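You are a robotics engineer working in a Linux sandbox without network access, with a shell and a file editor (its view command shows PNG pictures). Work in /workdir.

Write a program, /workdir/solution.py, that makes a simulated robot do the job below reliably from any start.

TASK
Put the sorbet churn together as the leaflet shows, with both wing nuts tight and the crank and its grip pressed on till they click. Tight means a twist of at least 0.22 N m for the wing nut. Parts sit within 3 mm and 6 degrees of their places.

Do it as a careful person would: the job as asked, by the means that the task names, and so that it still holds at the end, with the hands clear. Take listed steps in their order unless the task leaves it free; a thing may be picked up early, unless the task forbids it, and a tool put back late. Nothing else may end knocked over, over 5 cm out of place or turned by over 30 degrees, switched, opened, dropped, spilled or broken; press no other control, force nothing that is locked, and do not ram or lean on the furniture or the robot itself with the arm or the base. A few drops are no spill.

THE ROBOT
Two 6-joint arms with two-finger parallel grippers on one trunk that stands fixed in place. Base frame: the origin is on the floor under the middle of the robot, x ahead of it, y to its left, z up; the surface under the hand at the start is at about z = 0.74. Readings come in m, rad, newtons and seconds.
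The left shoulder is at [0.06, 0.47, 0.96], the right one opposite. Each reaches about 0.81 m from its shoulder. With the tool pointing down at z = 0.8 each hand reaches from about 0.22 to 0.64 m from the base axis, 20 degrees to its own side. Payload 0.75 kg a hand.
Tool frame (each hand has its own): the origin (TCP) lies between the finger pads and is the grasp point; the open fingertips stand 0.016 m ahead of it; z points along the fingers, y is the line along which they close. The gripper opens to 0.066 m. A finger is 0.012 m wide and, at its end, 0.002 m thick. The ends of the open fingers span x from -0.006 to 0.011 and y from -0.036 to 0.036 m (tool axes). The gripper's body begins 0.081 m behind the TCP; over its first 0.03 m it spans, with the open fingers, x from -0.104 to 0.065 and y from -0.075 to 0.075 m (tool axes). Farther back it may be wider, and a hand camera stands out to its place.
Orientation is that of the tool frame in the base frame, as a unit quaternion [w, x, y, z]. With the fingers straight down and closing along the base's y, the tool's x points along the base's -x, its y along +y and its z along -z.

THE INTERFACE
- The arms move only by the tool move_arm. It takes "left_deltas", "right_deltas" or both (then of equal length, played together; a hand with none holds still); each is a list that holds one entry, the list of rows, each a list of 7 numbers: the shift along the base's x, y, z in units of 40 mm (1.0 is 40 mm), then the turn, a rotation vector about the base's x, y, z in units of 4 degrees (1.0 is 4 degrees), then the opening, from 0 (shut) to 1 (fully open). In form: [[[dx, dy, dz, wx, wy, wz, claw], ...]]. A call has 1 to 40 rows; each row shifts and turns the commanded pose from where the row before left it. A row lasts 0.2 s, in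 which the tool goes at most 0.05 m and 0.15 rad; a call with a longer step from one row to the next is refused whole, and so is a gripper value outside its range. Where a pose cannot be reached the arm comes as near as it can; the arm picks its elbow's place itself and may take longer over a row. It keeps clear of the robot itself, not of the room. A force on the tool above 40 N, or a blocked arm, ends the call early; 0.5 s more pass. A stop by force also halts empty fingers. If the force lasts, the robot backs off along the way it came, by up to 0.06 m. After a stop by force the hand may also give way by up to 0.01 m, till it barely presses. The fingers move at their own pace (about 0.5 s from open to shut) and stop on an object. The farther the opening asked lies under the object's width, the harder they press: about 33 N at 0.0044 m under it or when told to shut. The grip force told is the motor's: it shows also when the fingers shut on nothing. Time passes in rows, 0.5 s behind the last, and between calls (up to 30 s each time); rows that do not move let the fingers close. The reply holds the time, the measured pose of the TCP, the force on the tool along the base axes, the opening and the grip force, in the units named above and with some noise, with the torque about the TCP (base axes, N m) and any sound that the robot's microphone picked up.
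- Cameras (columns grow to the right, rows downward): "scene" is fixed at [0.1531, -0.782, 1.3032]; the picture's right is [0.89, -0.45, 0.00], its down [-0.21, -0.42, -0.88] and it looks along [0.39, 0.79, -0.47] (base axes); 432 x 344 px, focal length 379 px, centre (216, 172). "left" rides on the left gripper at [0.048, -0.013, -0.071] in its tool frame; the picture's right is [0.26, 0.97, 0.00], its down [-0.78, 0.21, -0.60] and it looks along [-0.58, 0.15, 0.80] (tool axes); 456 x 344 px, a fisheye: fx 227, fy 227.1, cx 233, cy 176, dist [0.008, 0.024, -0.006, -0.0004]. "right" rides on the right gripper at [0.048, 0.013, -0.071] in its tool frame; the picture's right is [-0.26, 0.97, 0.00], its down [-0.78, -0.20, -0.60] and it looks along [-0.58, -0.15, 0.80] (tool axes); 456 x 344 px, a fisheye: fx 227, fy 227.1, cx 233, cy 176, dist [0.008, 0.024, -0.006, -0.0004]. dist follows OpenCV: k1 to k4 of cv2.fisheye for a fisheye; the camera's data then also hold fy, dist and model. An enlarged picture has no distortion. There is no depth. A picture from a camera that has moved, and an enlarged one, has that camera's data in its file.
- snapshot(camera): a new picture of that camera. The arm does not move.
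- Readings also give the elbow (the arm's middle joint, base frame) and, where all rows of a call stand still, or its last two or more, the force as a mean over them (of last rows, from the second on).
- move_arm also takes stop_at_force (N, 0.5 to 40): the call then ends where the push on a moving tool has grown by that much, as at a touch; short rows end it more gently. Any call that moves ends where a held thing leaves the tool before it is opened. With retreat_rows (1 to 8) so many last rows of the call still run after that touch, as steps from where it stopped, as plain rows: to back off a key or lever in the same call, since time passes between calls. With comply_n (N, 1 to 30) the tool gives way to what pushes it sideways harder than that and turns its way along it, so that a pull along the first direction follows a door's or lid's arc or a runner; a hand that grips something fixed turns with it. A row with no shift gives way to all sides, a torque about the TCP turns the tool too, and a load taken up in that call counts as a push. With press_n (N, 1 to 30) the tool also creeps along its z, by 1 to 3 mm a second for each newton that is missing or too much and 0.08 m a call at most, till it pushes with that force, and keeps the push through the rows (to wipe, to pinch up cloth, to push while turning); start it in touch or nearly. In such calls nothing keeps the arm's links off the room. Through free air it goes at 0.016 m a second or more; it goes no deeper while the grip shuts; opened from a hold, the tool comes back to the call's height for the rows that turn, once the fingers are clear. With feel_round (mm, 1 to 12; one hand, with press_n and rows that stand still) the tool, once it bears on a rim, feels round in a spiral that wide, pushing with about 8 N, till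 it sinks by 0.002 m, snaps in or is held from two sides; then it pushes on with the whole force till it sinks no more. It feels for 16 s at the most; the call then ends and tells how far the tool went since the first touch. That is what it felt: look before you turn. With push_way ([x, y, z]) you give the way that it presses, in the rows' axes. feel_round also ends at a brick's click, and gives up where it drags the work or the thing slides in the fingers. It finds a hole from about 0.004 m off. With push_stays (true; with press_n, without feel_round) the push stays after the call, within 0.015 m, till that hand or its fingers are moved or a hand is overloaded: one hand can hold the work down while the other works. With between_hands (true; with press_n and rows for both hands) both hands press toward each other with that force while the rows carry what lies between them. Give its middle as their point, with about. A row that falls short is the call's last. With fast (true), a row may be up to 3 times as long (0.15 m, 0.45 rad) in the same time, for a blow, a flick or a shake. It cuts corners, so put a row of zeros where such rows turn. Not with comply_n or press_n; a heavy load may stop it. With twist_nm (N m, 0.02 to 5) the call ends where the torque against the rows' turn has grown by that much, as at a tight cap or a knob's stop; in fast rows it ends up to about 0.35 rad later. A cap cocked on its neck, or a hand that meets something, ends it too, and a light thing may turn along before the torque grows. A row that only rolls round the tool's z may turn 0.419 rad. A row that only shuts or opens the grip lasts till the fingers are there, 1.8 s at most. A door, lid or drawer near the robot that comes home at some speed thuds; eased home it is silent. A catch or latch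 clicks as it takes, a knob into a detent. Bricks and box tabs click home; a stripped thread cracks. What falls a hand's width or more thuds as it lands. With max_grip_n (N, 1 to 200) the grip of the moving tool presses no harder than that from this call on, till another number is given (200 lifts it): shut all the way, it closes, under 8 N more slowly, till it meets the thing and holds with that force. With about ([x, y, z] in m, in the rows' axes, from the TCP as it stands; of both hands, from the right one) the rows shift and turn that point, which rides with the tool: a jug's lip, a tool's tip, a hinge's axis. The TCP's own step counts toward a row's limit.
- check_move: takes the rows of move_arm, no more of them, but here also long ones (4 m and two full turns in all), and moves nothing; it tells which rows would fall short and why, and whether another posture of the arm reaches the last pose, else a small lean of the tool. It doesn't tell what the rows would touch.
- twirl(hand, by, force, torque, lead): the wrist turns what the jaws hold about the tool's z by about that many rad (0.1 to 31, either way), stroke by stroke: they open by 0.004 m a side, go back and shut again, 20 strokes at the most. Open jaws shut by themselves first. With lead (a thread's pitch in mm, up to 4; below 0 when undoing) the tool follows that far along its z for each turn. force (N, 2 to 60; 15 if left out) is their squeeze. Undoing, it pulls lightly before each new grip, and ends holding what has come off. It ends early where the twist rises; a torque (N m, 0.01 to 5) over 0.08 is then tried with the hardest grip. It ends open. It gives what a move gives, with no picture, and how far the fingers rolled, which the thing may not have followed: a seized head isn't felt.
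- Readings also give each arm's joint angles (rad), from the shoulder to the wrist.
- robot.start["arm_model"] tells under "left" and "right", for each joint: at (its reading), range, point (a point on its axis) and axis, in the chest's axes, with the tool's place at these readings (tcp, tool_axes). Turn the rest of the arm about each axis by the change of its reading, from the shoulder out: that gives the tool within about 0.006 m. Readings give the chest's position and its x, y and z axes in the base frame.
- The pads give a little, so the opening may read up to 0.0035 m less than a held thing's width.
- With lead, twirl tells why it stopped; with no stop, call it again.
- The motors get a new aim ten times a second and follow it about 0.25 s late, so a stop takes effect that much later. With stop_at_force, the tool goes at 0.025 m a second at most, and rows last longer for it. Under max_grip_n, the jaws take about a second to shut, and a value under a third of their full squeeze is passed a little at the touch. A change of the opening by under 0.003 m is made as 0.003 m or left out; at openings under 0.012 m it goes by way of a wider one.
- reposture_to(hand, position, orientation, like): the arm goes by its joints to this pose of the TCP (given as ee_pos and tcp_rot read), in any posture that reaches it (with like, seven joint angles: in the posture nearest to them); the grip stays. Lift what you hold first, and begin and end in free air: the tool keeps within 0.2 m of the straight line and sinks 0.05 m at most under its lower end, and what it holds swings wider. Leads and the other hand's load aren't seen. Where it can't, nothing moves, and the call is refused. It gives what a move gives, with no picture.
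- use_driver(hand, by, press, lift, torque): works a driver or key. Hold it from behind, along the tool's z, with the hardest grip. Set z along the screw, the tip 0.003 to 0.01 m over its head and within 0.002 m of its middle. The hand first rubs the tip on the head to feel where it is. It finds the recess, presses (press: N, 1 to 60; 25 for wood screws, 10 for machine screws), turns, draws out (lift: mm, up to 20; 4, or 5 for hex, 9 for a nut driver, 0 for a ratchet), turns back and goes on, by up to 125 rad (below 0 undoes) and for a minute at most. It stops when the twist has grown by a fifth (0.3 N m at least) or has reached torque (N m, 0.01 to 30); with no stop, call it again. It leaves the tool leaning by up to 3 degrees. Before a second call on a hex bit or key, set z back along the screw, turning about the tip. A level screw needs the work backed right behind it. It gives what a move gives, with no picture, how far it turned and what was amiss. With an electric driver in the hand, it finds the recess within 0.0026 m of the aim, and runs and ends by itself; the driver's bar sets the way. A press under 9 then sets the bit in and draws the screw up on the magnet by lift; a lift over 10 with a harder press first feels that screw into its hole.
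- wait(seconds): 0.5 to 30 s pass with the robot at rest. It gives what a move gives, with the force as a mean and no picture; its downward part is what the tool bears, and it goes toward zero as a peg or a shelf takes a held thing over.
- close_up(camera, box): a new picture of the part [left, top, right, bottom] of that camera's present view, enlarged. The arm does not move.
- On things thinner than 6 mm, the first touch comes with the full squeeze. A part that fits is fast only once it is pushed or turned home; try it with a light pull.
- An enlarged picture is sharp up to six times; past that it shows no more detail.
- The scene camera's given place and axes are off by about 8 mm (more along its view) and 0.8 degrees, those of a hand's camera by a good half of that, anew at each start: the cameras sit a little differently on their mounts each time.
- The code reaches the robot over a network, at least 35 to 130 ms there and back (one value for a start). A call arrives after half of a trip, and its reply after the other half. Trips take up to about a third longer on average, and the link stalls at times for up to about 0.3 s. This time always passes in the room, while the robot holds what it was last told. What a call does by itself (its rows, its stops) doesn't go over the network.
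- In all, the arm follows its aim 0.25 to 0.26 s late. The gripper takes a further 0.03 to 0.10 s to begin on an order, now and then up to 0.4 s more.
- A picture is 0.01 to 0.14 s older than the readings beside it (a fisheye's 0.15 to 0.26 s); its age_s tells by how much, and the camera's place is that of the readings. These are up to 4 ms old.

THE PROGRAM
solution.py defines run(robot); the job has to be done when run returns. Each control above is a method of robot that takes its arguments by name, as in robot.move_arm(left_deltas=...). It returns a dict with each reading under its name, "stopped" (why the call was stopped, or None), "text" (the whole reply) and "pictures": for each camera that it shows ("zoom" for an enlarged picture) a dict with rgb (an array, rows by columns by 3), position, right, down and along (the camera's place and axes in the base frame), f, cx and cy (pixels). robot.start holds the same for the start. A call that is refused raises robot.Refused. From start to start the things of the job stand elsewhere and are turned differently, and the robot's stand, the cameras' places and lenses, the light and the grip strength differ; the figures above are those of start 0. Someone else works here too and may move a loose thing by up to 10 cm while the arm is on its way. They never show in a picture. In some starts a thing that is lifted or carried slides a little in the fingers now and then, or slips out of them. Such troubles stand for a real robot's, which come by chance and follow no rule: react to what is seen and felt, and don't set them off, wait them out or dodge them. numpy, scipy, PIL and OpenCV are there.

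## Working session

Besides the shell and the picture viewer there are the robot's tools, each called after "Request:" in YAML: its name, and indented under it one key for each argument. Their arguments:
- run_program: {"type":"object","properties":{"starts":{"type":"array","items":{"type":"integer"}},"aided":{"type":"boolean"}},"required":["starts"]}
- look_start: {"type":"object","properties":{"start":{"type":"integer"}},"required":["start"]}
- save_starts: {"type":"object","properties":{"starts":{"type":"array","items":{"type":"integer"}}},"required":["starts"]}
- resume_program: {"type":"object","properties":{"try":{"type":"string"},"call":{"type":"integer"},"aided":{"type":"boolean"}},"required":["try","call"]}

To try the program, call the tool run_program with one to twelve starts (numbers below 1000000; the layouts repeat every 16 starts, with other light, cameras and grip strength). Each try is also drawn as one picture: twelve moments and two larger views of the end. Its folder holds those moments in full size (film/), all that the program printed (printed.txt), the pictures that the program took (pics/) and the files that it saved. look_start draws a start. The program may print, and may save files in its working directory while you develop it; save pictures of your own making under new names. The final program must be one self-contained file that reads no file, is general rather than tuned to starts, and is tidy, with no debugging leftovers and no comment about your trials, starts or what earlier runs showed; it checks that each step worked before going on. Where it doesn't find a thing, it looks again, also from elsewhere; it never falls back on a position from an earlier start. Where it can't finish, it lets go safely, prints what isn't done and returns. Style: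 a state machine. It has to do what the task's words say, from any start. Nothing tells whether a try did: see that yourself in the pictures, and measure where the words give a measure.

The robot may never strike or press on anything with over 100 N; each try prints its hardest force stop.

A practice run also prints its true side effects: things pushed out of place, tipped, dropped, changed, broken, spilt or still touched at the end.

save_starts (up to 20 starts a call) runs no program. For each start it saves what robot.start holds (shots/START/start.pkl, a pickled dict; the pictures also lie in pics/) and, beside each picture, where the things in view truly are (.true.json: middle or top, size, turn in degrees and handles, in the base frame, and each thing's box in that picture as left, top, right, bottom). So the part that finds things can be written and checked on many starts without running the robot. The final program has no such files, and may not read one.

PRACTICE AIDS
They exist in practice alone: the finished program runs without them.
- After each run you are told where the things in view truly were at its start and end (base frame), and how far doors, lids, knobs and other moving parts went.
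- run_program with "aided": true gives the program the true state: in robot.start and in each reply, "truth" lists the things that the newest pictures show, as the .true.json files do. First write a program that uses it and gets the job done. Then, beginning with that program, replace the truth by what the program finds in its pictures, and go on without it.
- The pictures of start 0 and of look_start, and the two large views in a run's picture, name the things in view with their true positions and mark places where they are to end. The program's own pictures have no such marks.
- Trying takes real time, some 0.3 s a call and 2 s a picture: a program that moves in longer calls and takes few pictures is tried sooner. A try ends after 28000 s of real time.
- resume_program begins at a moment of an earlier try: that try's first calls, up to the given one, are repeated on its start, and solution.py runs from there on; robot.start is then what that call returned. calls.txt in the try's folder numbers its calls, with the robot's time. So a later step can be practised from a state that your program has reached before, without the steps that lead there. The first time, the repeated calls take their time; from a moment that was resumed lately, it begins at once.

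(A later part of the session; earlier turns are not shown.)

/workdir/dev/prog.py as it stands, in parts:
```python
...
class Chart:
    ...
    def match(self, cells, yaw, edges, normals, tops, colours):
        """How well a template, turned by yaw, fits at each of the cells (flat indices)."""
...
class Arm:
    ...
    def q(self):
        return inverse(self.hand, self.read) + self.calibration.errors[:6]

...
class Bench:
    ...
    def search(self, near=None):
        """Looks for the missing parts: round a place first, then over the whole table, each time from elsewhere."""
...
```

View /workdir/start0/pics/000_scene.png

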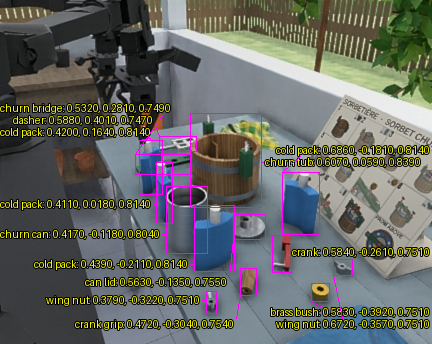

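```bash
cd /workdir; cat > dev/packs2.py <<'E'
import re,glob,sys,numpy as np
np.set_printoptions(precision=1,suppress=True,linewidth=220)
V=lambda s:np.array(s.split(),float)
rows=[]
for f in sorted(glob.glob('runs/04[45]_start*/log.txt')):
    L=open(f).read().split('\n')
    for i,l in enumerate(L):
        if not l.startswith('  CHECK pack'): continue
        j=max(k for k in range(i) if L[k].startswith('== '))
        if not L[j].startswith('== check'): continue
        g=max(k for k in range(j) if L[k].startswith('== let_go'))
        p=max(k for k in range(g) if L[k].startswith('== pick'))
        ga=max(k for k in range(g) if ' pack q' in L[k])
        dg=V(re.search(r' d\[(.*?)\]',L[ga])[1])
        fc=[k for k in range(j,i) if ' pack q' in L[k]][0]
        dc=V(re.search(r' d\[(.*?)\]',L[fc])[1])
        miss=V(re.search(r'miss\[(.*?)\]',l)[1]);mid=V(re.search(r'mid\[(.*?)\]',l)[1]);tub=V(re.search(r'tub\[(.*?)\]',l)[1])
        last=[k for k in range(ga,g) if 'miss[' in L[k]]
        lm=V(re.search(r'miss\[(.*?)\]',L[last[-1]])[1]) if last else np.zeros(6)
        mv=[k for k in range(g) if L[k].startswith('#') and ' move ' in L[k]][-1]
        F=np.array(eval(re.search(r'F(\[.*?\])',L[mv])[1]));q=float(re.search(r' q(\S+) gap',L[mv])[1])
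        P=lambda k:V(re.search(r' p\[(.*?)\]',L[k])[1])
        jump=P(g+1)-P(mv)
        a=np.arctan2(*(mid[:2]-tub)[::-1]);R=np.array([[np.cos(a),np.sin(a)],[-np.sin(a),np.cos(a)]])
        print(f[5:16],L[p].split()[3][0],L[p].split()[5],f'a{np.degrees(a):4.0f} q{q:5.2f} gauge',dg,'n',len(last),'F',F,'jump',jump,'check',dc,'miss',miss[:2],R@miss[:2])
        rows.append((*dg[:2],*dc[:2],*miss[:2],*(R@dg[:2]),*(R@dc[:2]),len(last),dc[2]))
r=np.array(rows);np.set_printoptions(precision=2);print(r.mean(0),r.std(0));print(np.corrcoef(r.T))
E
python3 dev/packs2.py > v/p2.txt; grep 045_ v/p2.txt | cut -c10-; tail -14 v/p2.txt
```

```text
35 r lean0/0 a -90 q 0.20 gauge [-0.5 -0.2 -3.8  0.   0.4 -1.7] n 3 F [ 8.2  5.9 -2. ] jump [-0.5  0.4 -0.3] check [-1.9 -1.5 -4.8  0.2 -0.  -0.8] miss [-1.4 -1. ] [ 1.  -1.4]
35 r lean0/0 a 180 q-0.34 gauge [ 1.2 -1.2 -1.1 -0.  -0.  -1. ] n 4 F [ 3.8  6.4 -8.1] jump [0.8 1.7 4.8] check [ 1.   1.2 -5.2 -0.4 -0.2  0.2] miss [1.5 1.8] [-1.5 -1.8]
35 r lean0/0 a-178 q-0.07 gauge [ 0.9 -0.4 -0.1 -0.1  0.2 -0.8] n 2 F [ 4.9  4.8 -8.3] jump [-0.1  0.2  2.2] check [ 0.4 -0.4 -2.4  0.   0.   0.3] miss [ 0.6 -0.9] [-0.6  0.9]
35 r lean20/20 a   1 q-0.34 gauge [ 0.6  0.2 -0.6  0.2  0.2 -0.5] n 0 F [-1.3  0.2  2.7] jump [ 0.7  0.1 -2. ] check [-0.5 -0.4 -2.9  0.1 -0.2  0.2] miss [-0.3 -0.2] [-0.3 -0.2]
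35 l lean30/30 a  93 q 0.00 gauge [ 0.   3.5 -1.3  0.5  0.2 -0.4] n 5 F [ 0.5 -0.3 -9.4] jump [ 0.6 -1.5  4. ] check [-0.6 -2.  -4.2  0.  -0.1 -0.7] miss [-1.1 -2.3] [-2.2  1.2]
35 r lean20/20 a  92 q-0.09 gauge [ 1.2 -0.3 -0.8  0.1  0.1 -1.6] n 2 F [-4.5 -7.4 -4.6] jump [1.5 1.3 2.2] check [-0.3  0.1 -4.2 -0.1 -0.1  0.2] miss [-0.6  0.9] [0.9 0.6]
41 r lean0/0 a -85 q 0.17 gauge [ 0.3  0.1 -1.1 -0.1 -0.   0.5] n 4 F [-1.  -1.3 -5.2] jump [0.  0.4 1.3] check [-2.2  1.6 -5.  -0.1 -0.1 -1.7] miss [-1.9  1.9] [-2.1 -1.7]
41 r lean0/0 a -86 q-0.07 gauge [ 0.7 -0.8 -1.8 -0.1 -0.4  1.4] n 5 F [12.2 11.7 -5.3] jump [-0.4  0.4  2.9] check [-2.7  2.4 -3.3 -0.2 -0.3 -1.8] miss [-2.8  1.3] [-1.5 -2.7]
41 r lean1/0 a -83 q-0.07 gauge [ 0.8 -3.  -2.3 -0.  -0.3  1.1] n 3 F [ 7.5  7.7 -2.2] jump [-0.1  0.1  0.1] check [-0.1  1.9 -3.  -0.3 -0.1 -0.6] miss [0.1 2.3] [-2.3  0.4]
41 r lean0/0 a-173 q 0.39 gauge [-0.2  0.4 -0.6  0.   0.2 -0.2] n 2 F [-4.2 -5.3 -4.8] jump [0.4 0.5 0.2] check [ 0.5 -0.2 -4.8 -0.2 -0.1 -0. ] miss [ 1.2 -0.3] [-1.2  0.4]
41 r lean20/20 a  97 q 0.15 gauge [ 1.5  0.  -0.2 -0.  -0.4 -0.3] n 4 F [ 9.9 15.5 -4.7] jump [ 1.  -0.1  3.8] check [-0.7  0.7 -2.9 -0.1 -0.  -1. ] miss [-0.3  0.8] [0.8 0.2]
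41 r lean40/40 a   5 q 1.76 gauge [-1.3  2.6  0.  -0.4 -0.1 -0.2] n 3 F [-1.8 -1.9  0.8] jump [-0.4  0.3 -0.2] check [ 0.3 -0.9 -5.4 -0.2  0.2 -0.8] miss [ 1.1 -1.4] [ 1.  -1.5]
42 r lean0/0 a -87 q 0.21 gauge [-0.1  0.6 -5.  -0.2  0.3 -1.8] n 2 F [ 3.1  3.  -9.8] jump [1.1 1.3 3.8] check [-0.1  1.2 -2.7  0.1 -0.1 -0.1] miss [0.  1.1] [-1.1  0.1]
42 r lean1/0 a-177 q 0.24 gauge [ 0.8  0.3 -0.4 -0.   0.1 -0.5] n 7 F [2.2 3.8 0.9] jump [-0.1 -0.2 -0.2] check [-0.9  0.1 -3.9 -0.2 -0.2 -0.1] miss [-0.5 -0.3] [0.5 0.3]
42 r lean20/20 a   4 q-0.36 gauge [-1.1  0.2  0.4 -0.   0.9 -0.1] n 2 F [ 2.6  2.2 -9.7] jump [0.5 0.2 3.9] check [ 1.5  0.3 -3.8  0.  -0.1  0.7] miss [1.4 1. ] [1.5 0.9]
42 r lean20/20 a  93 q-0.53 gauge [ 0.7  0.4 -0.4 -0.1 -0.4  0.2] n 0 F [-1.4 -1.5  2.2] jump [ 0.1  0.5 -0.5] check [ 0.5  0.5 -3.1 -0.2 -0.2 -0.3] miss [0.5 0.2] [ 0.2 -0.5]
43 r lean0/0 a -89 q 0.21 gauge [-0.4  0.7 -1.3 -0.1 -0.2  0.6] n 6 F [ 3.6  4.8 -1. ] jump [ 0.1  0.  -0.8] check [-1.9  1.3 -4.5 -0.3 -0.1 -1.2] miss [-3.2  0.9] [-1.  -3.2]
43 r lean0/0 a -85 q-0.05 gauge [-0.6 -0.8 -1.5  0.1  0.1  0.7] n 5 F [ 3.7  2.6 -5.7] jump [ 0.1 -0.5  0.3] check [ 0.7  0.7 -4.4 -0.4 -0.1 -0. ] miss [0.7 1.2] [-1.1  0.8]
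43 r lean0/0 a-175 q-0.60 gauge [ 0.6  0.8  0.5  0.1  0.2 -0.3] n 2 F [ 3.8  7.5 -6.8] jump [0.5 0.3 2.1] check [ 0.1 -0.7 -4.3 -0.2  0.1  0.2] miss [ 0.6 -1.1] [-0.5  1.1]
43 r lean20/20 a   5 q-0.43 gauge [-1.5  0.4 -0.9  0.2  0.4 -1.5] n 2 F [ 0.4  0.6 -8.8] jump [1.6 1.4 4.6] check [ 0.8  0.4 -3.8  0.2  0.   1.3] miss [1.4 0.9] [1.5 0.8]
43 r lean20/20 a  94 q-0.55 gauge [ 0.9 -0.2 -1.7 -0.1 -0.3  0.2] n 3 F [  0.4   2.8 -11. ] jump [1.  1.4 4.1] check [-0.1  0.9 -3.6 -0.2 -0.2 -0.5] miss [0.1 0.9] [ 0.9 -0.2]
48 r lean10/10 a 178 q-0.18 gauge [ 1.   1.7 -1.4  0.1 -0.3  0.7] n 5 F [ 0.5  2.4 -6.5] jump [0.1 0.1 0.4] check [ 1.3  0.6 -2.5  0.  -0.7  0.7] miss [1.6 0.8] [-1.6 -0.9]
48 r lean10/10 a -91 q 0.15 gauge [-0.8  0.8 -0.7 -0.2  0.1  1. ] n 1 F [11.9 11.2 -4.7] jump [1.5 0.6 5.2] check [ 0.6  0.4 -2.6 -0.3 -0.1 -0.3] miss [0.7 0.4] [-0.4  0.7]
48 l lean30/30 a  89 q-0.20 gauge [-0.3  2.8 -0.2  0.3  0.2 -0.7] n 1 F [-0.2  0.4 -1.8] jump [ 0.  -0.3  0.1] check [ 0.  -0.7 -2.7  0.5 -0.1 -0.5] miss [-0.5 -0.6] [-0.6  0.5]
48 r lean40/40 a  -1 q 1.06 gauge [-1.2  2.9 -0.3 -0.2 -0.2  0.2] n 8 F [-7.6 -7.2 -0.5] jump [0.5 1.3 1. ] check [-0.  -0.5 -2.3 -0.3 -0.3 -0.7] miss [-0.  -0.6] [ 0.  -0.6]
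49 r lean0/0 a -94 q 0.10 gauge [ 0.1 -1.1 -1.1 -0.1  0.1  0. ] n 6 F [ 6.1  4.1 -4.3] jump [ 1.3 -0.1  2.1] check [-3.1 -0.6 -3.6  0.1 -0.1 -1.5] miss [-4.4 -0.2] [ 0.5 -4.4]
49 r lean0/0 a -91 q-0.14 gauge [ 0.4 -0.3 -0.7 -0.1 -0.   0.2] n 0 F [2.5 1.6 2.7] jump [-0.3  0.  -0.6] check [-0.9  0.2 -3.5  0.2 -0.1  1.2] miss [-0.8 -0.2] [ 0.2 -0.8]
49 r lean1/0 a 180 q-0.44 gauge [ 0.9 -0.2  0.1  0.   0.2 -1. ] n 1 F [12.7 14.5 -5.2] jump [0.4 0.5 3.9] check [ 1.  -0.7 -2.6 -0.4 -0.4  0.3] miss [ 1.3 -0.5] [-1.3  0.5]
49 r lean30/30 a   1 q-1.46 gauge [-0.9 -0.   0.1 -0.3  0.7 -2. ] n 2 F [-10.2  -5.3  -4. ] jump [0.9 0.3 1.5] check [ 1.7  0.9 -3.2 -0.  -0.  -0.7] miss [1.2 1.3] [1.2 1.3]
49 r lean30/30 a  90 q-0.32 gauge [ 1.3 -3.4 -6.  -0.3 -0.2  1.5] n 5 F [ 9.5 10.1 -6.7] jump [-1.2 -0.3  0.3] check [-0.9  1.5 -3.2 -0.1 -0.1  0.3] miss [0.3 2.1] [ 2.1 -0.3]
50 r lean0/0 a-170 q-0.24 gauge [ 1.8 -1.8 -0.3 -0.3 -0.2 -1.4] n 3 F [10.  14.4 -4.2] jump [ 0.8 -0.6  2.7] check [ 1.2 -4.3 -4.9 -0.3 -0.5  1.5] miss [ 1.3 -5.1] [-0.4  5.2]
50 r lean1/0 a-177 q 0.02 gauge [ 1.2 -1.9 -0.2 -0.2 -0.1 -0.7] n 4 F [-4.2 -7.8 -2.4] jump [0.  0.4 0.5] check [ 1.   3.6 -4.2 -0.3  0.1 -1. ] miss [1.8 3.3] [-1.9 -3.2]
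50 r lean0/0 a-178 q-0.01 gauge [ 1.3 -1.8 -0.5 -0.3 -0.1 -1.3] n 2 F [ 5.2  8.1 -7.3] jump [1.2 1.8 5.7] check [ 0.7  3.5 -4.9 -0.8 -0.1 -0.3] miss [0.5 4. ] [-0.6 -4. ]
50 r lean0/0 a-177 q 0.01 gauge [ 1.  -2.3 -1.4 -0.3 -0.  -1.3] n 4 F [ 2.8  2.5 -0.2] jump [-0.3 -0.1 -0.1] check [ 0.5  2.6 -6.  -0.6 -0.2  0.2] miss [0.8 1.9] [-0.9 -1.8]
50 r lean0/0 a -84 q 0.04 gauge [ 0.6 -1.6 -0.2  0.  -0.1  1.1] n 2 F [-6.9 -8.1 -5. ] jump [-0.5  0.8  0.3] check [-0.9  2.1 -3.1 -0.1  0.1 -0.8] miss [-0.4  2.8] [-2.8 -0.1]
50 r lean0/0 a -83 q-0.21 gauge [ 0.4 -2.3 -0.  -0.1  0.   0.3] n 3 F [ 6.1  5.8 -1. ] jump [-0.9  1.  -0.3] check [ 0.3  2.  -3.5 -0.1  0.   0.5] miss [0.6 2.3] [-2.2  0.9]
50 r lean0/0 a -83 q-0.24 gauge [ 0.6 -3.  -0.6 -0.1  0.1  0.2] n 4 F [  0.7   0.9 -10.8] jump [0.3 0.5 3.6] check [-0.2  2.2 -4.  -0.3  0.   0.3] miss [0.8 2.7] [-2.6  1.1]
50 r lean0/0 a -85 q-0.21 gauge [-0.1 -1.5 -1.5 -0.1  0.1  0.5] n 3 F [ 7.9  7.1 -1.7] jump [-0.5  1.1 -0.2] check [-0.3  0.6 -3.  -0.2 -0.2  4. ] miss [-0.6  0.6] [-0.6 -0.5]
50 r lean20/20 a   7 q-0.19 gauge [ 0.4 -0.8 -0.2  0.1  0.1  0. ] n 2 F [-11.9 -11.9  -3. ] jump [-0.4  1.1  0.4] check [ 0.5  0.9 -3.4 -0.   0.   0.3] miss [0.8 1.2] [0.9 1.1]
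50 l lean30/30 a  98 q 0.17 gauge [ 0.5  3.4 -0.8  0.8 -0.4 -1.7] n 1 F [-7.5 14.  -3.5] jump [ 0.2 -0.9  1. ] check [-1.9 -1.8 -3.8  0.4 -0.2  2.4] miss [-1.7 -1.7] [-1.5  1.9]
50 r lean20/20 a  96 q 0.03 gauge [ 1.4 -2.3  0.4 -0.5 -0.1 -0.8] n 4 F [-2.6 -2.6 -0.5] jump [ 0.1  0.8 -0.2] check [-0.3  1.8 -5.  -0.4 -0.2 -0.1] miss [0.4 1.6] [ 1.6 -0.6]
53 r lean10/10 a -91 q 0.14 gauge [-0.3  0.1 -0.3 -0.2  0.3  0.5] n 0 F [ 0.5 -0.1  2.6] jump [-0.6 -0.2 -0.7] check [-1.4 -0.2 -2.2  0.  -0.3  0.9] miss [-1.  -0.4] [ 0.4 -1. ]
53 r lean10/10 a 180 q 0.09 gauge [-0.6 -0.9 -0.4 -0.   0.2 -1. ] n 2 F [-5.  -4.9 -4.7] jump [0.1 0.1 0.2] check [ 0.7  0.7 -3.9 -0.2 -0.2  0.5] miss [1.  0.5] [-1.  -0.5]
53 r lean30/30 a  91 q 0.09 gauge [-0.4 -0.5 -0.1  0.3  0.3 -1.1] n 2 F [-7.6 -7.7 -1.7] jump [0.7 0.7 1.1] check [ 0.1  1.7 -4.2 -0.2 -0.1 -0.1] miss [0.  2.3] [ 2.3 -0. ]
53 r lean30/30 a   1 q-1.09 gauge [ 0.9  0.7 -0.7  0.1 -0.6  1. ] n 5 F [11.   5.5 -8.7] jump [0.5 1.  5.9] check [-1.7  0.5 -3.4 -0.  -0.2 -0.1] miss [-2.7  0.6] [-2.7  0.7]
53 r lean30/30 a  -1 q-0.19 gauge [-0.3  0.5 -1.   0.   0.   0. ] n 0 F [ 0.8 -0.8  2.8] jump [-0.8  0.2 -1.3] check [-1.7 -1.2 -2.1 -0.1 -0.2 -0.8] miss [-1.4 -1.5] [-1.4 -1.5]
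60 r lean0/0 a -88 q-0.01 gauge [ 1.  -1.2 -1.   0.2  0.   0.7] n 1 F [-8.3 -8.8 -4.7] jump [0.9 0.2 1.3] check [-0.3  1.8 -2.6  0.1  0.   0.1] miss [-0.5  1.7] [-1.7 -0.5]
60 r lean0/0 a-177 q-0.34 gauge [ 1.2 -1.9 -1.5 -0.1  0.2 -0.6] n 9 F [-6.1 -8.  -3.9] jump [1.2 1.9 2.2] check [ 0.3 -0.7 -3.3 -0.5 -0.3 -0.5] miss [-0.3 -2.1] [0.4 2.1]
60 r lean20/20 a  92 q 0.22 gauge [ 1.4 -0.2 -0.5  0.  -0.2 -0.8] n 2 F [-5.5 -6.8 -2.7] jump [0.1 0.9 0.4] check [-0.1 -1.1 -2.6 -0.8 -0.1 -0.4] miss [ 0.2 -1.8] [-1.8 -0.1]
60 r lean20/20 a   1 q 0.76 gauge [ 1.3  1.4 -0.  -0.3  0.1  1.4] n 2 F [12.3 13.3 -3.9] jump [0.  0.1 2.4] check [-0.9 -1.3 -5.8 -0.4  0.  -1.7] miss [-0.2 -1.4] [-0.2 -1.4]
61 r lean0/0 a -97 q 0.11 gauge [ 0.2 -2.3 -1.9 -0.1  0.1  0.7] n 2 F [-3.1 -4.3 -7.6] jump [-0.2  2.2  2.2] check [-1.8  2.  -3.7 -0.2 -0.2 -1.2] miss [-1.3  2.1] [-1.9 -1.5]
61 r lean0/0 a -97 q-0.13 gauge [ 0.  -0.7 -0.1 -0.   0.2  1.1] n 6 F [-3.6 -3.8 -6.4] jump [-0.1 -0.1  0.2] check [-1.   2.1 -4.6 -0.  -0.2 -0.8] miss [-1.4  1.1] [-0.9 -1.5]
61 r lean0/0 a 175 q-1.50 gauge [ 1.1  1.3  0.1 -0.1  0.  -0.5] n 2 F [  2.4   2.7 -10.6] jump [0.3 1.2 4.8] check [-0.1 -0.6 -3.7 -0.  -0.3 -0.2] miss [-0.1 -0.7] [0.  0.7]
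61 l lean20/20 a  84 q 0.05 gauge [ 0.   0.8 -0.4  0.  -0.  -0.4] n 2 F [ 5.9 -9.2 -7.1] jump [ 0.5 -0.8  5.4] check [ 1.1 -2.1 -4.9  0.5 -0.1 -0.5] miss [ 1.1 -2.6] [-2.5 -1.4]
61 l lean30/30 a  86 q-0.39 gauge [-0.5  2.6 -0.7  0.5 -0.1 -0.8] n 5 F [  0.9  -1.1 -11.3] jump [ 0.9 -1.1  6.3] check [ 0.3 -1.6 -3.9  0.2 -0.4 -0.3] miss [-0.5 -1.5] [-1.5  0.4]
61 r lean40/40 a  -6 q 1.69 gauge [-0.1  3.   0.7  0.5 -0.2 -0.8] n 3 F [ 8.7 17.  -5.8] jump [0.4 0.2 1.1] check [-0.8 -0.9 -4.  -0.4 -0.3 -0.5] miss [-1.  -1.7] [-0.8 -1.8]
62 r lean0/0 a -86 q-0.01 gauge [ 0.2 -0.4  0.3 -0.   0.1  0.4] n 3 F [12.  11.1 -4.4] jump [-0.4 -0.1  1.6] check [ 0.6  0.9 -3.5  0.1  0.2 -0.1] miss [ 0.9 -0.2] [0.3 0.9]
62 r lean0/0 a-179 q-0.05 gauge [ 0.3 -2.5 -1.6  0.   0.1 -1. ] n 2 F [ -5.3 -10.7  -2.4] jump [0.5 0.8 0.1] check [ 1.   1.6 -3.5 -0.2 -0.1  0.2] miss [0.4 1.6] [-0.4 -1.6]
62 r lean20/20 a   3 q-0.36 gauge [ 0.6  0.2  0.1  0.1 -0.1 -0.2] n 2 F [-10.   -9.3  -4.8] jump [0.6 0.7 1.9] check [-0.1 -0.5 -3.4  0.1  0.  -0.3] miss [-0.7 -0.2] [-0.7 -0.2]
62 l lean30/30 a  91 q 0.00 gauge [ 0.9  2.4  0.  -0.  -0.1 -0.6] n 3 F [-7.3 10.1 -2.1] jump [ 1.6 -2.   1.5] check [ 1.8 -1.7 -5.5  0.5 -0.  -1. ] miss [ 1.9 -2.6] [-2.6 -1.8]
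62 r lean20/20 a  92 q 0.27 gauge [-0.8  0.2 -2.  -0.  -0.2 -0.4] n 3 F [ 6.4  9.  -1.2] jump [-0.8  0.2  0.1] check [ 0.6  0.1 -1.6 -0.1 -0.1 -0.7] miss [ 1.1 -0.2] [-0.2 -1.1]
63 r lean0/0 a-174 q 0.05 gauge [ 0.4  0.2 -0.2 -0.2 -0.2 -0.8] n 1 F [ 0.   1.4 -0.9] jump [0.6 1.2 0. ] check [-1.   2.  -4.6 -0.5 -0.5 -1.6] miss [-1.4  2.5] [ 1.1 -2.6]
63 r lean0/0 a-174 q 0.05 gauge [ 0.7  0.  -1.3 -0.3 -0.2 -1.5] n 4 F [ 5.6  8.5 -7.4] jump [-0.6  1.2  3.4] check [-1.4  3.4 -3.7 -0.2 -0.3 -5.5] miss [-0.8  3.3] [ 0.4 -3.4]
63 r lean0/0 a-172 q 0.06 gauge [-0.1  0.3 -0.2 -0.2 -0.  -0.4] n 1 F [ 7.7 12.4 -6.4] jump [ 0.7 -0.2  3.5] check [ 1.7  0.8 -3.  -0.5 -0.7 -0.7] miss [1.5 0.6] [-1.6 -0.4]
63 r lean0/0 a -80 q-0.20 gauge [-0.9  0.8 -1.8 -0.1  0.  -0.8] n 4 F [-3.9 -3.1 -3. ] jump [ 0.2 -0.6  0.2] check [ 0.1  0.7 -4.9 -0.4  0.2  0.2] miss [0.8 1.3] [-1.1  1. ]
63 r lean20/20 a 102 q 0.06 gauge [-0.2  1.2 -0.5  0.  -0.2 -0.5] n 4 F [ 7.7 12.  -6.9] jump [0.1 0.  3.5] check [-1.9 -1.  -3.2 -0.1 -0.3 -0.9] miss [-2.6 -1. ] [-0.4  2.7]
63 r lean20/20 a 100 q 0.09 gauge [-0.7  0.4 -1.2 -0.1 -0.2 -0.3] n 2 F [ -7.  -10.   -5.5] jump [0.8 1.1 2.3] check [-0.9  0.8 -3.8 -0.1 -0.3 -1.1] miss [-1.   1.2] [1.4 0.8]
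63 r lean40/40 a   9 q 1.76 gauge [-1.3  2.7  1.  -0.1 -0.1  0.2] n 4 F [ -6.7 -13.4  -3.2] jump [0.3 0.2 0.6] check [-0.1 -0.5 -4.9 -0.3  0.  -0. ] miss [ 0.8 -0.4] [ 0.7 -0.5]
045_start63 r lean40/40 a   9 q 1.76 gauge [-1.3  2.7  1.  -0.1 -0.1  0.2] n 4 F [ -6.7 -13.4  -3.2] jump [0.3 0.2 0.6] check [-0.1 -0.5 -4.9 -0.3  0.  -0. ] miss [ 0.8 -0.4] [ 0.7 -0.5]
[ 0.36 -0.02 -0.14  0.32 -0.09  0.34  0.04  0.21 -0.47 -0.22  3.09 -3.7 ] [0.83 1.35 0.97 1.33 1.14 1.52 1.21 1.07 1.07 1.19 1.86 1.06]
[[ 1.   -0.39  0.03  0.01  0.03 -0.01 -0.16 -0.2  -0.09  0.09  0.05 -0.08]
 [-0.39  1.   -0.09 -0.51 -0.12 -0.5   0.16  0.11 -0.04  0.08  0.    0.05]
 [ 0.03 -0.09  1.   -0.12  0.88 -0.1  -0.28  0.05  0.1   0.18 -0.1  -0.1 ]
 [ 0.01 -0.51 -0.12  1.   -0.05  0.95 -0.05 -0.01  0.03 -0.44 -0.07 -0.05]
 [ 0.03 -0.12  0.88 -0.05  1.   -0.03 -0.29  0.07  0.14  0.11 -0.15 -0.14]
 [-0.01 -0.5  -0.1   0.95 -0.03  1.   -0.04 -0.06  0.08 -0.41 -0.13 -0.06]
 [-0.16  0.16 -0.28 -0.05 -0.29 -0.04  1.   -0.15 -0.46 -0.   -0.11  0.09]
 [-0.2   0.11  0.05 -0.01  0.07 -0.06 -0.15  1.   -0.14 -0.24  0.09 -0.16]
 [-0.09 -0.04  0.1   0.03  0.14  0.08 -0.46 -0.14  1.    0.05 -0.02 -0.12]
 [ 0.09  0.08  0.18 -0.44  0.11 -0.41 -0.   -0.24  0.05  1.    0.01  0.08]
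 [ 0.05  0.   -0.1  -0.07 -0.15 -0.13 -0.11  0.09 -0.02  0.01  1.   -0.2 ]
 [-0.08  0.05 -0.1  -0.05 -0.14 -0.06  0.09 -0.16 -0.12  0.08 -0.2   1.  ]]
```

```bash
cd /workdir; cat dev/off.py; cat src/c_vision.py | sed -n 1,200p; python3 mont.py v/a.png 1 1 runs/045_start50/fits/330_pack.jpg runs/045_start50/fits/333_pack.jpg runs/045_start50/fits/337_pack.jpg
```

```text
# offline: load checkpoints
import pickle,sys,os
exec(open('/workdir/dev/prog.py').read())
np.set_printoptions(precision=1, suppress=True, linewidth=200)
def fmt(v): return np.r_[v[:3]/MM,v[3:]/DEG]
class _U(pickle.Unpickler):
    def persistent_load(s,k): return None if k=='robot' else KINDS[k[1:]] if k[0]=='K' else SHAPES.get(k[1:],FINGER) if k[0]=='S' else globals()[k[1:]]
def ck(t,n): return _U(open(f'/workdir/runs/{t}/ck/{n}.pkl','rb')).load()
def top(chart):
    tot=0;w=1e-3
    for p,uv,we in chart.views(0): tot=tot+remap(p.rgb,uv)*we[...,None];w=w+we
    return (tot/w[...,None]).astype(np.uint8)
def dump(t,n):
    name,guess,cov,pose,ps,others,a,k=pickle.load(open(f'/workdir/runs/{t}/fits/{n:03d}.pkl','rb'))
    pics=[]
    for rgb,f,lens,centre,P,fing,*rest in ps:
        p=Picture(dict(rgb=rgb,f=f,dist=lens,cx=centre[0]+.5,cy=centre[1]+.5),1);p.pose=P
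        p.fingers=[(BODY if i==4 else FINGER,m) for i,m in enumerate(fing)]
        if rest: p.slack=rest[0]
        pics.append(p)
    return name,guess,cov,pose,pics,[(SHAPES[n],m) for n,m in others]
def draw(pic,items,scale=1,others=()):
    im=cv2.resize(pic.rgb,None,fx=scale,fy=scale,interpolation=cv2.INTER_CUBIC)
    for i,(s,M) in enumerate(items):
        for u in (pic.outline(s,M,[a for j,a in enumerate(items) if j!=i]+list(others),3000)[1]+.5)*scale-.5: cv2.circle(im,(int(u[0]*16),int(u[1]*16)),10,(255,0,255),-1,cv2.LINE_AA,4)
    return im
def sheet(ims,cols=3,f='/workdir/v/a.png'):
    h,w=max(i.shape[0] for i in ims),max(i.shape[1] for i in ims)
    ims=[cv2.copyMakeBorder(i,0,h-i.shape[0],0,w-i.shape[1],0) for i in ims];ims+=[ims[0]*0]*(-len(ims)%cols)
    cv2.imwrite(f,np.vstack([np.hstack(ims[i:i+cols]) for i in range(0,len(ims),cols)])[...,::-1])
_l0=Lost.__init__
Lost.__init__=lambda s,p,*a: Trouble.__init__(s,p) if isinstance(p,str) else _l0(s,p,*a)


# ---------------------------------------------------------------------------------------------------- pictures

TABLE_TINT = np.array([.88, 1.02, 1.1])


def remap(image, uv):
    return cv2.remap(image, uv.astype(np.float32), None, cv2.INTER_LINEAR, borderMode=cv2.BORDER_REPLICATE)


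def camera_pose(data):
    return frame(Rotation.from_matrix(np.transpose([data['right'], data['down'], data['along']])).as_matrix(), data['position'])


def white_balance(data):
    """The gains that give the table, which fills most of the view ahead, its usual tint."""
    picture = Picture(data, 1)
    picture.pose = camera_pose(data)
    uv = picture.project(np.array(list(itertools.product(np.arange(.36, .7, .01), np.arange(-.42, .42, .01), [TABLE]))))
    colours = remap(picture.rgb, uv[picture.inside(uv)][None])[0].astype(float)
    colours = colours[(colours.max(1) > 70) & (colours.max(1) < 250)]
    tints, tint = colours / colours.mean(1, keepdims=True), TABLE_TINT
    for spread in (.3, .1, .1, .1):
        tint = np.median(np.r_[[tint], tints[norm(tints - tint) < spread]], 0)
    return TABLE_TINT / tint


class Picture:
    """One picture of a hand camera: its pose, that pose's covariance (slack) and the fingers in its view."""

    def __init__(self, data, gain):
        self.rgb = np.clip(data['rgb'] * gain, 0, 255).astype(np.uint8)
        self.f, self.lens = data['f'], data.get('dist')
        self.centre = np.array([data['cx'], data['cy']]) - .5
        self.size = np.array(self.rgb.shape[1::-1])
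        self.smooth = cv2.GaussianBlur(np.sqrt(self.rgb.astype(np.float32) * 255 + 400), (0, 0), .8)
        h, s, v = np.moveaxis(cv2.cvtColor(cv2.GaussianBlur(self.rgb, (0, 0), .7), cv2.COLOR_RGB2HSV), 2, 0)
        self.colours = np.array([(h > 94) & (h < 116) & (s > 100) & (v > 40), (h > 50) & (h < 90) & (s > 75) & (v > 20),
                                 ((h < 6) | (h > 170)) & (s > 90) & (v > 40), (h > 19) & (h < 40) & (s > 40) & (v > 50),
                                 (h > 5) & (h < 21) & (s > 60) & (v > 25), (s < 50) & (v > 130), s < 90, v < 85])
        self.pose, self.fingers, self.slack = np.eye(4), [], 1e-12 * np.eye(6)

    @property
    def eye(self):
        return self.pose[:3, 3]

    def anchor(self, pose, fit):
        """Corrects the camera's pose by the fit of a thing that is known to stand at pose."""
        change = pose @ inv(fit.pose)
        self.pose, self.fingers = change @ self.pose, [(shape, change @ finger) for shape, finger in self.fingers]
        self.slack = carried(fit.covariance, self.eye - pose[:3, 3])

    def project(self, points):
        c = (points - self.eye) @ self.pose[:3, :3]
        if self.lens is None:
            return self.centre + self.f * c[..., :2] / np.maximum(c[..., 2:], 1e-4)
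        angle = slant(c)
        angle = angle * np.polyval(np.r_[self.lens[::-1], 1], np.minimum(angle ** 2, 3))
        return self.centre + self.f * unit(c[..., :2]) * angle[..., None]

    def inside(self, uv, margin=3):
        shown = np.all((uv > margin) & (uv < self.size - 1 - margin), -1)
        return shown if self.lens is None else shown & (norm(uv - self.centre) < 1.03 * self.f)

    def shows(self, points, others=()):
        """Which points lie in the picture, hidden neither by the fingers nor by other things."""
        shown = self.inside(self.project(points))
        for things, grow in ((self.fingers, 1.2 * MM), (others, .3 * MM)):
            for shape, pose in things:
                shown[shown] = ~shape.hides(pose, self.eye, points[shown], grow)
        return shown

    def has(self, colour, points):
        """Which of the points are seen in a colour."""
        uv = self.project(points)
        u, v = np.moveaxis(np.clip(uv.round().astype(int), 0, self.size - 1), -1, 0)
        return self.colours[COLOURS.index(colour), v, u] & self.inside(uv)

    def outline(self, shape, pose, others=(), most=500):
        """The shape's visible edge points: places, pixels, normals in the picture, colours and edge numbers."""
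        eye = move(inv(pose), self.eye)
        own, direction, colour, edge = shape.edges(eye)
        points = move(pose, own)
        uv = self.project(points)
        along = (self.project(points + 1e-4 * direction @ pose[:3, :3].T) - uv) * 1e4
        k = np.flatnonzero(self.inside(uv) & (norm(along) * norm(points - self.eye) > .2 * self.f))
        cell = (uv[k] // 4).astype(int)
        k = np.sort(k[np.unique((edge[k] * 1000 + cell[:, 0]) * 1000 + cell[:, 1], return_index=True)[1]])
        k = k[shape.strike(eye, own[k])[0] == 1]
        k = k[::1 + len(k) // most]
        k = k[self.shows(points[k], others)]
        return points[k], uv[k], unit(along[k])[:, ::-1] * (1, -1), colour[k], edge[k]

    def peaks(self, uv, normal, colour, reach):
        """Offsets and strengths of the picture's best edges along each normal, next to the right colour."""
        steps = np.arange(-reach - 3, reach + 4)
        line = uv[:, None] + steps[:, None] * normal[:, None]
        sides = [remap(self.smooth, line + k * normal[:, None, ::-1] * (1, -1)) for k in (-1.5, 0, 1.5)]
        mean = sum(sides) / 3
        rise = norm(mean[:, 3:-1] - mean[:, 1:-3]) / 2
        before, here, after = rise[:, :-2], rise[:, 1:-1], rise[:, 2:]
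        across = norm(sides[2] - sides[0])[:, 3:-3] / 3
        clean = np.maximum(here - 1.5 * across - .7, 0) * ((here > before) & (here >= after))
        at = np.clip(line.round().astype(int), 0, self.size - 1)
        match = self.colours[colour[:, None], at[..., 1], at[..., 0]]
        strength = clean / (clean + 5) * (.1 + .9 * (match[:, :-6] | match[:, 3:-3] | match[:, 6:]))
        where = steps[3:-3] + np.clip(.5 * (before - after) / np.minimum(before - 2 * here + after, -1e-6), -1, 1)
        best = np.argsort(-strength, 1)[:, :6]
        return np.take_along_axis(where, best, 1), np.take_along_axis(strength, best, 1)


def carried(covariance, way):
    """The covariance of a pose, told at a point that lies `way` from where it was told."""
    A = np.eye(6)
    A[:3, 3:] = np.cross(np.eye(3), way).T
    return A @ covariance @ A.T


def doubt(pose, spread, about=None):
    """The covariance of a pose that may be off by spread (three mm, three degrees) in the axes of a frame."""
    about = frame(p=pose[:3, 3]) if about is None else about
    A = np.kron(np.eye(2), about[:3, :3]) * np.multiply(spread, [MM] * 3 + [DEG] * 3)
    return carried(A @ A.T, pose[:3, 3] - about[:3, 3])


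class Fit:
    """A shape's pose drawn onto the edges of pictures, from a guess with a covariance and from coarse to fine.

    Each picture may see the shape a little apart from that pose, as far as its slack allows.
    """

    def __init__(self, shape, guess, covariance, pictures, others=(), coarse=3 * MM, fine=.25 * MM):
        self.pose, self.quality, self.count = guess, 0., 0
        prior = np.linalg.inv(block_diag(covariance, *[carried(p.slack, guess[:3, 3] - p.eye) for p in pictures]))
        apart, information = np.zeros((len(pictures), 6)), 0
        shares = np.c_[np.ones(len(pictures)), np.eye(len(pictures))]
        for blur in np.geomspace(coarse, fine, 2 + int(np.log2(coarse / fine))):
            rows = [(np.kron(shares[k], J), *rest) for k, picture in enumerate(pictures)
                    for J, *rest in self.rows(picture, shape, nudged(self.pose, apart[k]), others, blur)]
            if not rows:
                self.quality = 0.
                break
            J, where, strength, sigma, noise = (np.concatenate(column) for column in zip(*rows))
            step, back = np.zeros(len(prior)), prior @ np.r_[offset(self.pose, guess), -apart.ravel()]
            for _ in range(5):
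                near = strength * np.exp(-.5 * ((where - (J @ step)[:, None]) / sigma[:, None]) ** 2)
                total = near.sum(1) + 1e-12
                trust = total / (total + .3)
                weighted = J.T * trust / noise
                information = weighted @ J
                step = np.linalg.solve(information + prior, weighted @ ((near * where).sum(1) / total) + back)
            self.pose, self.quality, self.count = nudged(self.pose, step[:6]), trust.sum() / max(len(trust), 50), len(trust)
            apart += step[6:].reshape(-1, 6)
        self.covariance = np.linalg.inv(information + prior)[:6, :6]

    @staticmethod
    def rows(picture, shape, pose, others, blur):
        points, uv, normal, colour, edge = picture.outline(shape, pose, others)
        if len(points) < 8:
            return []
        scale = picture.f / norm(points - picture.eye)
        sigma = np.clip(blur * scale, .9, 30)
        slope = np.array([((picture.project(points + 1e-5 * e) - uv) * normal).sum(1) * 1e5 for e in np.eye(3)]).T
        noise = sigma ** 2 + np.minimum(np.bincount(edge)[edge], 30) * ((.12 * MM * scale) ** 2 + .02)
        return [(np.c_[slope, np.cross(points - pose[:3, 3], slope)],
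                 *picture.peaks(uv, normal, colour, int(2.5 * np.median(sigma)) + 2), sigma, noise)]


# ------------------------------------------------------------------------------------------------------ search

class Chart:
    """Pictures laid out as top views of a piece of the table at any height, to slide templates over."""
    STEP, LEVEL, COARSE = 2 * MM, 6 * MM, 4

    def __init__(self, pictures, low, high):
        self.pictures, self.layers, self.looks = pictures, {}, {}
        self.low = np.array(low, float)
        self.cells = np.ceil((high - self.low) / self.STEP / self.COARSE).astype(int) * self.COARSE
        axes = [self.low[k] + self.STEP * (np.arange(0, self.cells[k], self.COARSE) + (self.COARSE - 1) / 2) for k in range(2)]
        self.grid = np.stack(np.meshgrid(*axes, [TABLE], indexing='ij'), -1).reshape(len(axes[0]), -1, 3)

    def views(self, level):
        """Each picture with the pixels of the cells at a level, and how much it counts there."""
        points = self.grid + UP * level * self.LEVEL
        if level not in self.looks:
            self.looks[level] = [p.shows(points.reshape(-1, 3)).reshape(points.shape[:2]) for p in self.pictures]
        for picture, shown in zip(self.pictures, self.looks[level]):
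            if shown.any():
                steep = np.maximum(unit(picture.eye - points)[..., 2], 0) ** 2
                weight = cv2.erode(np.float32(shown * steep), np.ones((2, 2)))
                yield picture, *(cv2.resize(np.float32(a), self.cells[::-1]) for a in (picture.project(points), weight))

    def layer(self, level, channel):
        """The pictures' mean at a level: of a colour, or of the edges (channels -1, -2: their doubled angle)."""
        if (level, channel) not in self.layers:
            channels = (channel,) if channel >= 0 else (-1, -2)
            total, weights = np.zeros((len(channels), *self.cells), np.float32), np.full(self.cells, .05, np.float32)
            for picture, uv, weight in self.views(level):
                if channel >= 0:
```

View /workdir/v/a.png

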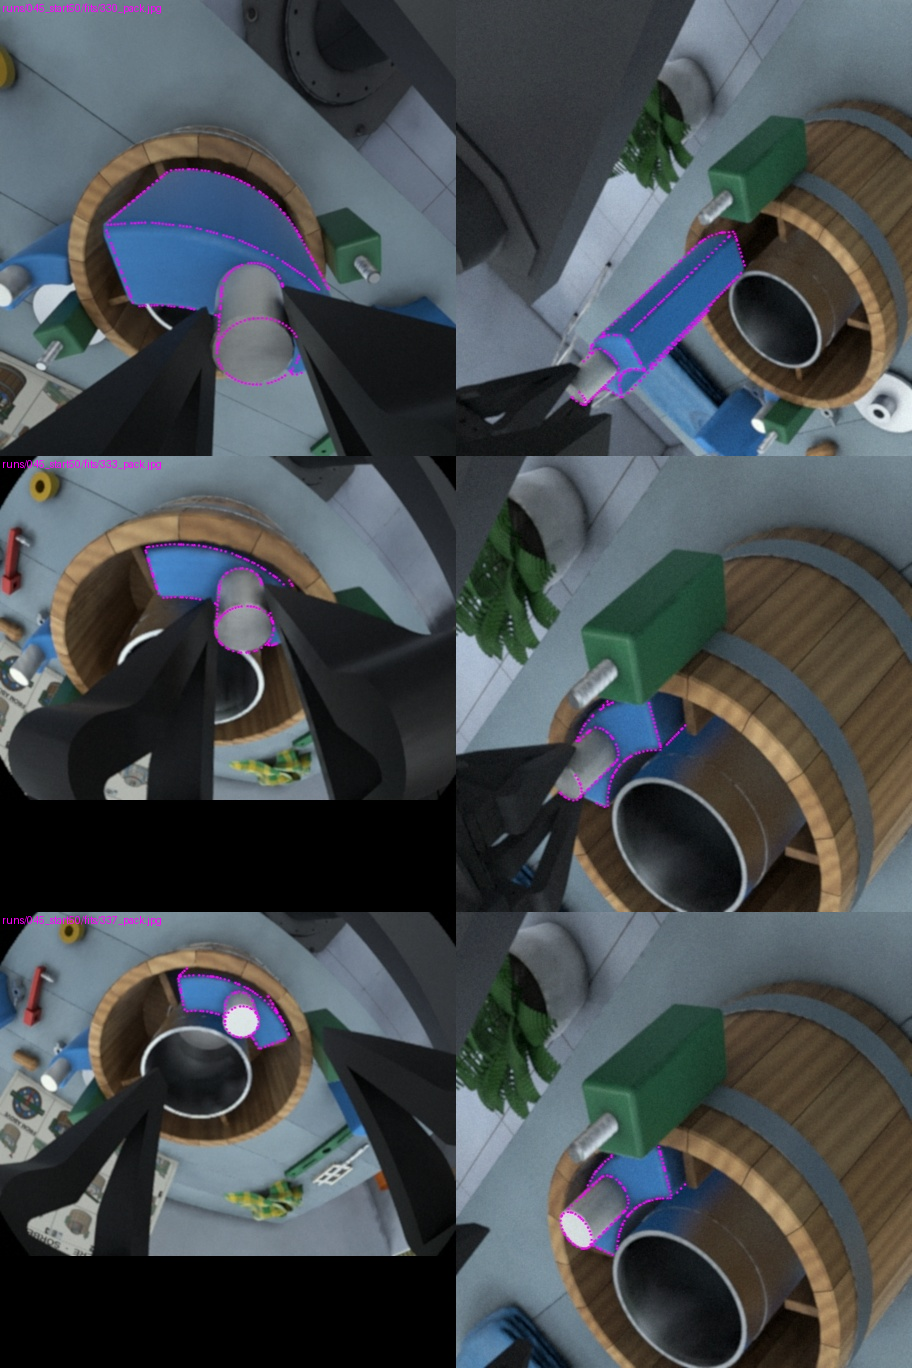

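```bash
cd /workdir; cat > dev/packs.py <<'E'
import re,glob,sys,numpy as np
rows=[]
for f in sorted(glob.glob('runs/04[45]_start*/log.txt') if len(sys.argv)<2 else glob.glob(f'runs/{sys.argv[1]}_start*/log.txt')):
    L=open(f).read().split('\n')
    for i,l in enumerate(L):
        m=re.match(r"  CHECK (pack) miss\[(.*?)\] mid\[(.*?)\] tub\[(.*?)\] y(\S+) truth(\[.*?\)\])(\[.*\])",l)
        if not m: continue
        miss,mid,tub=[np.array(m[k].split(),float) for k in(2,3,4)]
        t,tt=eval(m[6]),eval(m[7])
        if not tt: continue
        d=(np.array(t[0][1])-tt[0][1])[:2]*1e3;ty=tt[0][2]
        a=np.degrees(np.arctan2(d[1],d[0]));k=round((a-ty-45)/90);s=np.radians(ty+45+90*k)
        R=np.array([[np.cos(s),np.sin(s)],[-np.sin(s),np.cos(s)]])
        tr=R@d-(62.5,0);ms=R@miss[:2];lean=R@np.radians([miss[4],-miss[3]])
        ok='TROUBLE' not in L[i+1]
        rows.append((*tr,*ms,*lean,ok,miss[5],np.degrees(s)%360,(float(m[5])-ty+90)%180-90))
r=np.array(rows);np.set_printoptions(precision=2,suppress=True,linewidth=200)
ok=r[:,6]>0
print(len(r),ok.sum(),'tub yaw err',r[:,9].mean(),r[:,9].std())
for h in (0,50,74,100,125,150,180):
    e=r[:,2:4]+h*r[:,4:6]-r[:,:2];e[:,1]-=.1*r[:,7]*0
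    print(h,e.mean(0),e.std(0))
e=r[:,2:4]+125*r[:,4:6]-r[:,:2]
for a in (0,90,180,270):
    k=abs((r[:,8]-a+180)%360-180)<45;print(a,k.sum(),e[k].mean(0),e[k].std(0),'true',r[k,:2].mean(0),r[k,:2].std(0))
print(np.sort(np.hypot(*r[ok,:2].T))[-20:])
E
python3 dev/packs.py
```

```text
128 96 tub yaw err -0.1609375000000005 0.5045471941193845
0 [-0.01  0.06] [0.85 0.83]
50 [0.01 0.02] [0.73 0.74]
74 [0.02 0.  ] [0.7  0.72]
100 [ 0.04 -0.02] [0.67 0.71]
125 [ 0.05 -0.04] [0.67 0.72]
150 [ 0.06 -0.06] [0.69 0.75]
180 [ 0.07 -0.08] [0.73 0.81]
0 26 [0.2  0.02] [0.53 0.79] true [-0.43  0.23] [1.1  1.16]
90 34 [-0.03 -0.04] [0.81 0.59] true [0.01 0.46] [1.75 1.04]
180 33 [0.03 0.16] [0.53 0.83] true [-0.18 -1.1 ] [1.11 1.9 ]
270 35 [ 0.02 -0.26] [0.72 0.61] true [-1.34 -0.47] [1.36 1.42]
[2.12 2.23 2.25 2.26 2.31 2.5  2.54 2.57 2.59 2.69 2.72 2.74 2.74 2.97 2.98 3.1  3.13 3.3  3.35 3.51]
```

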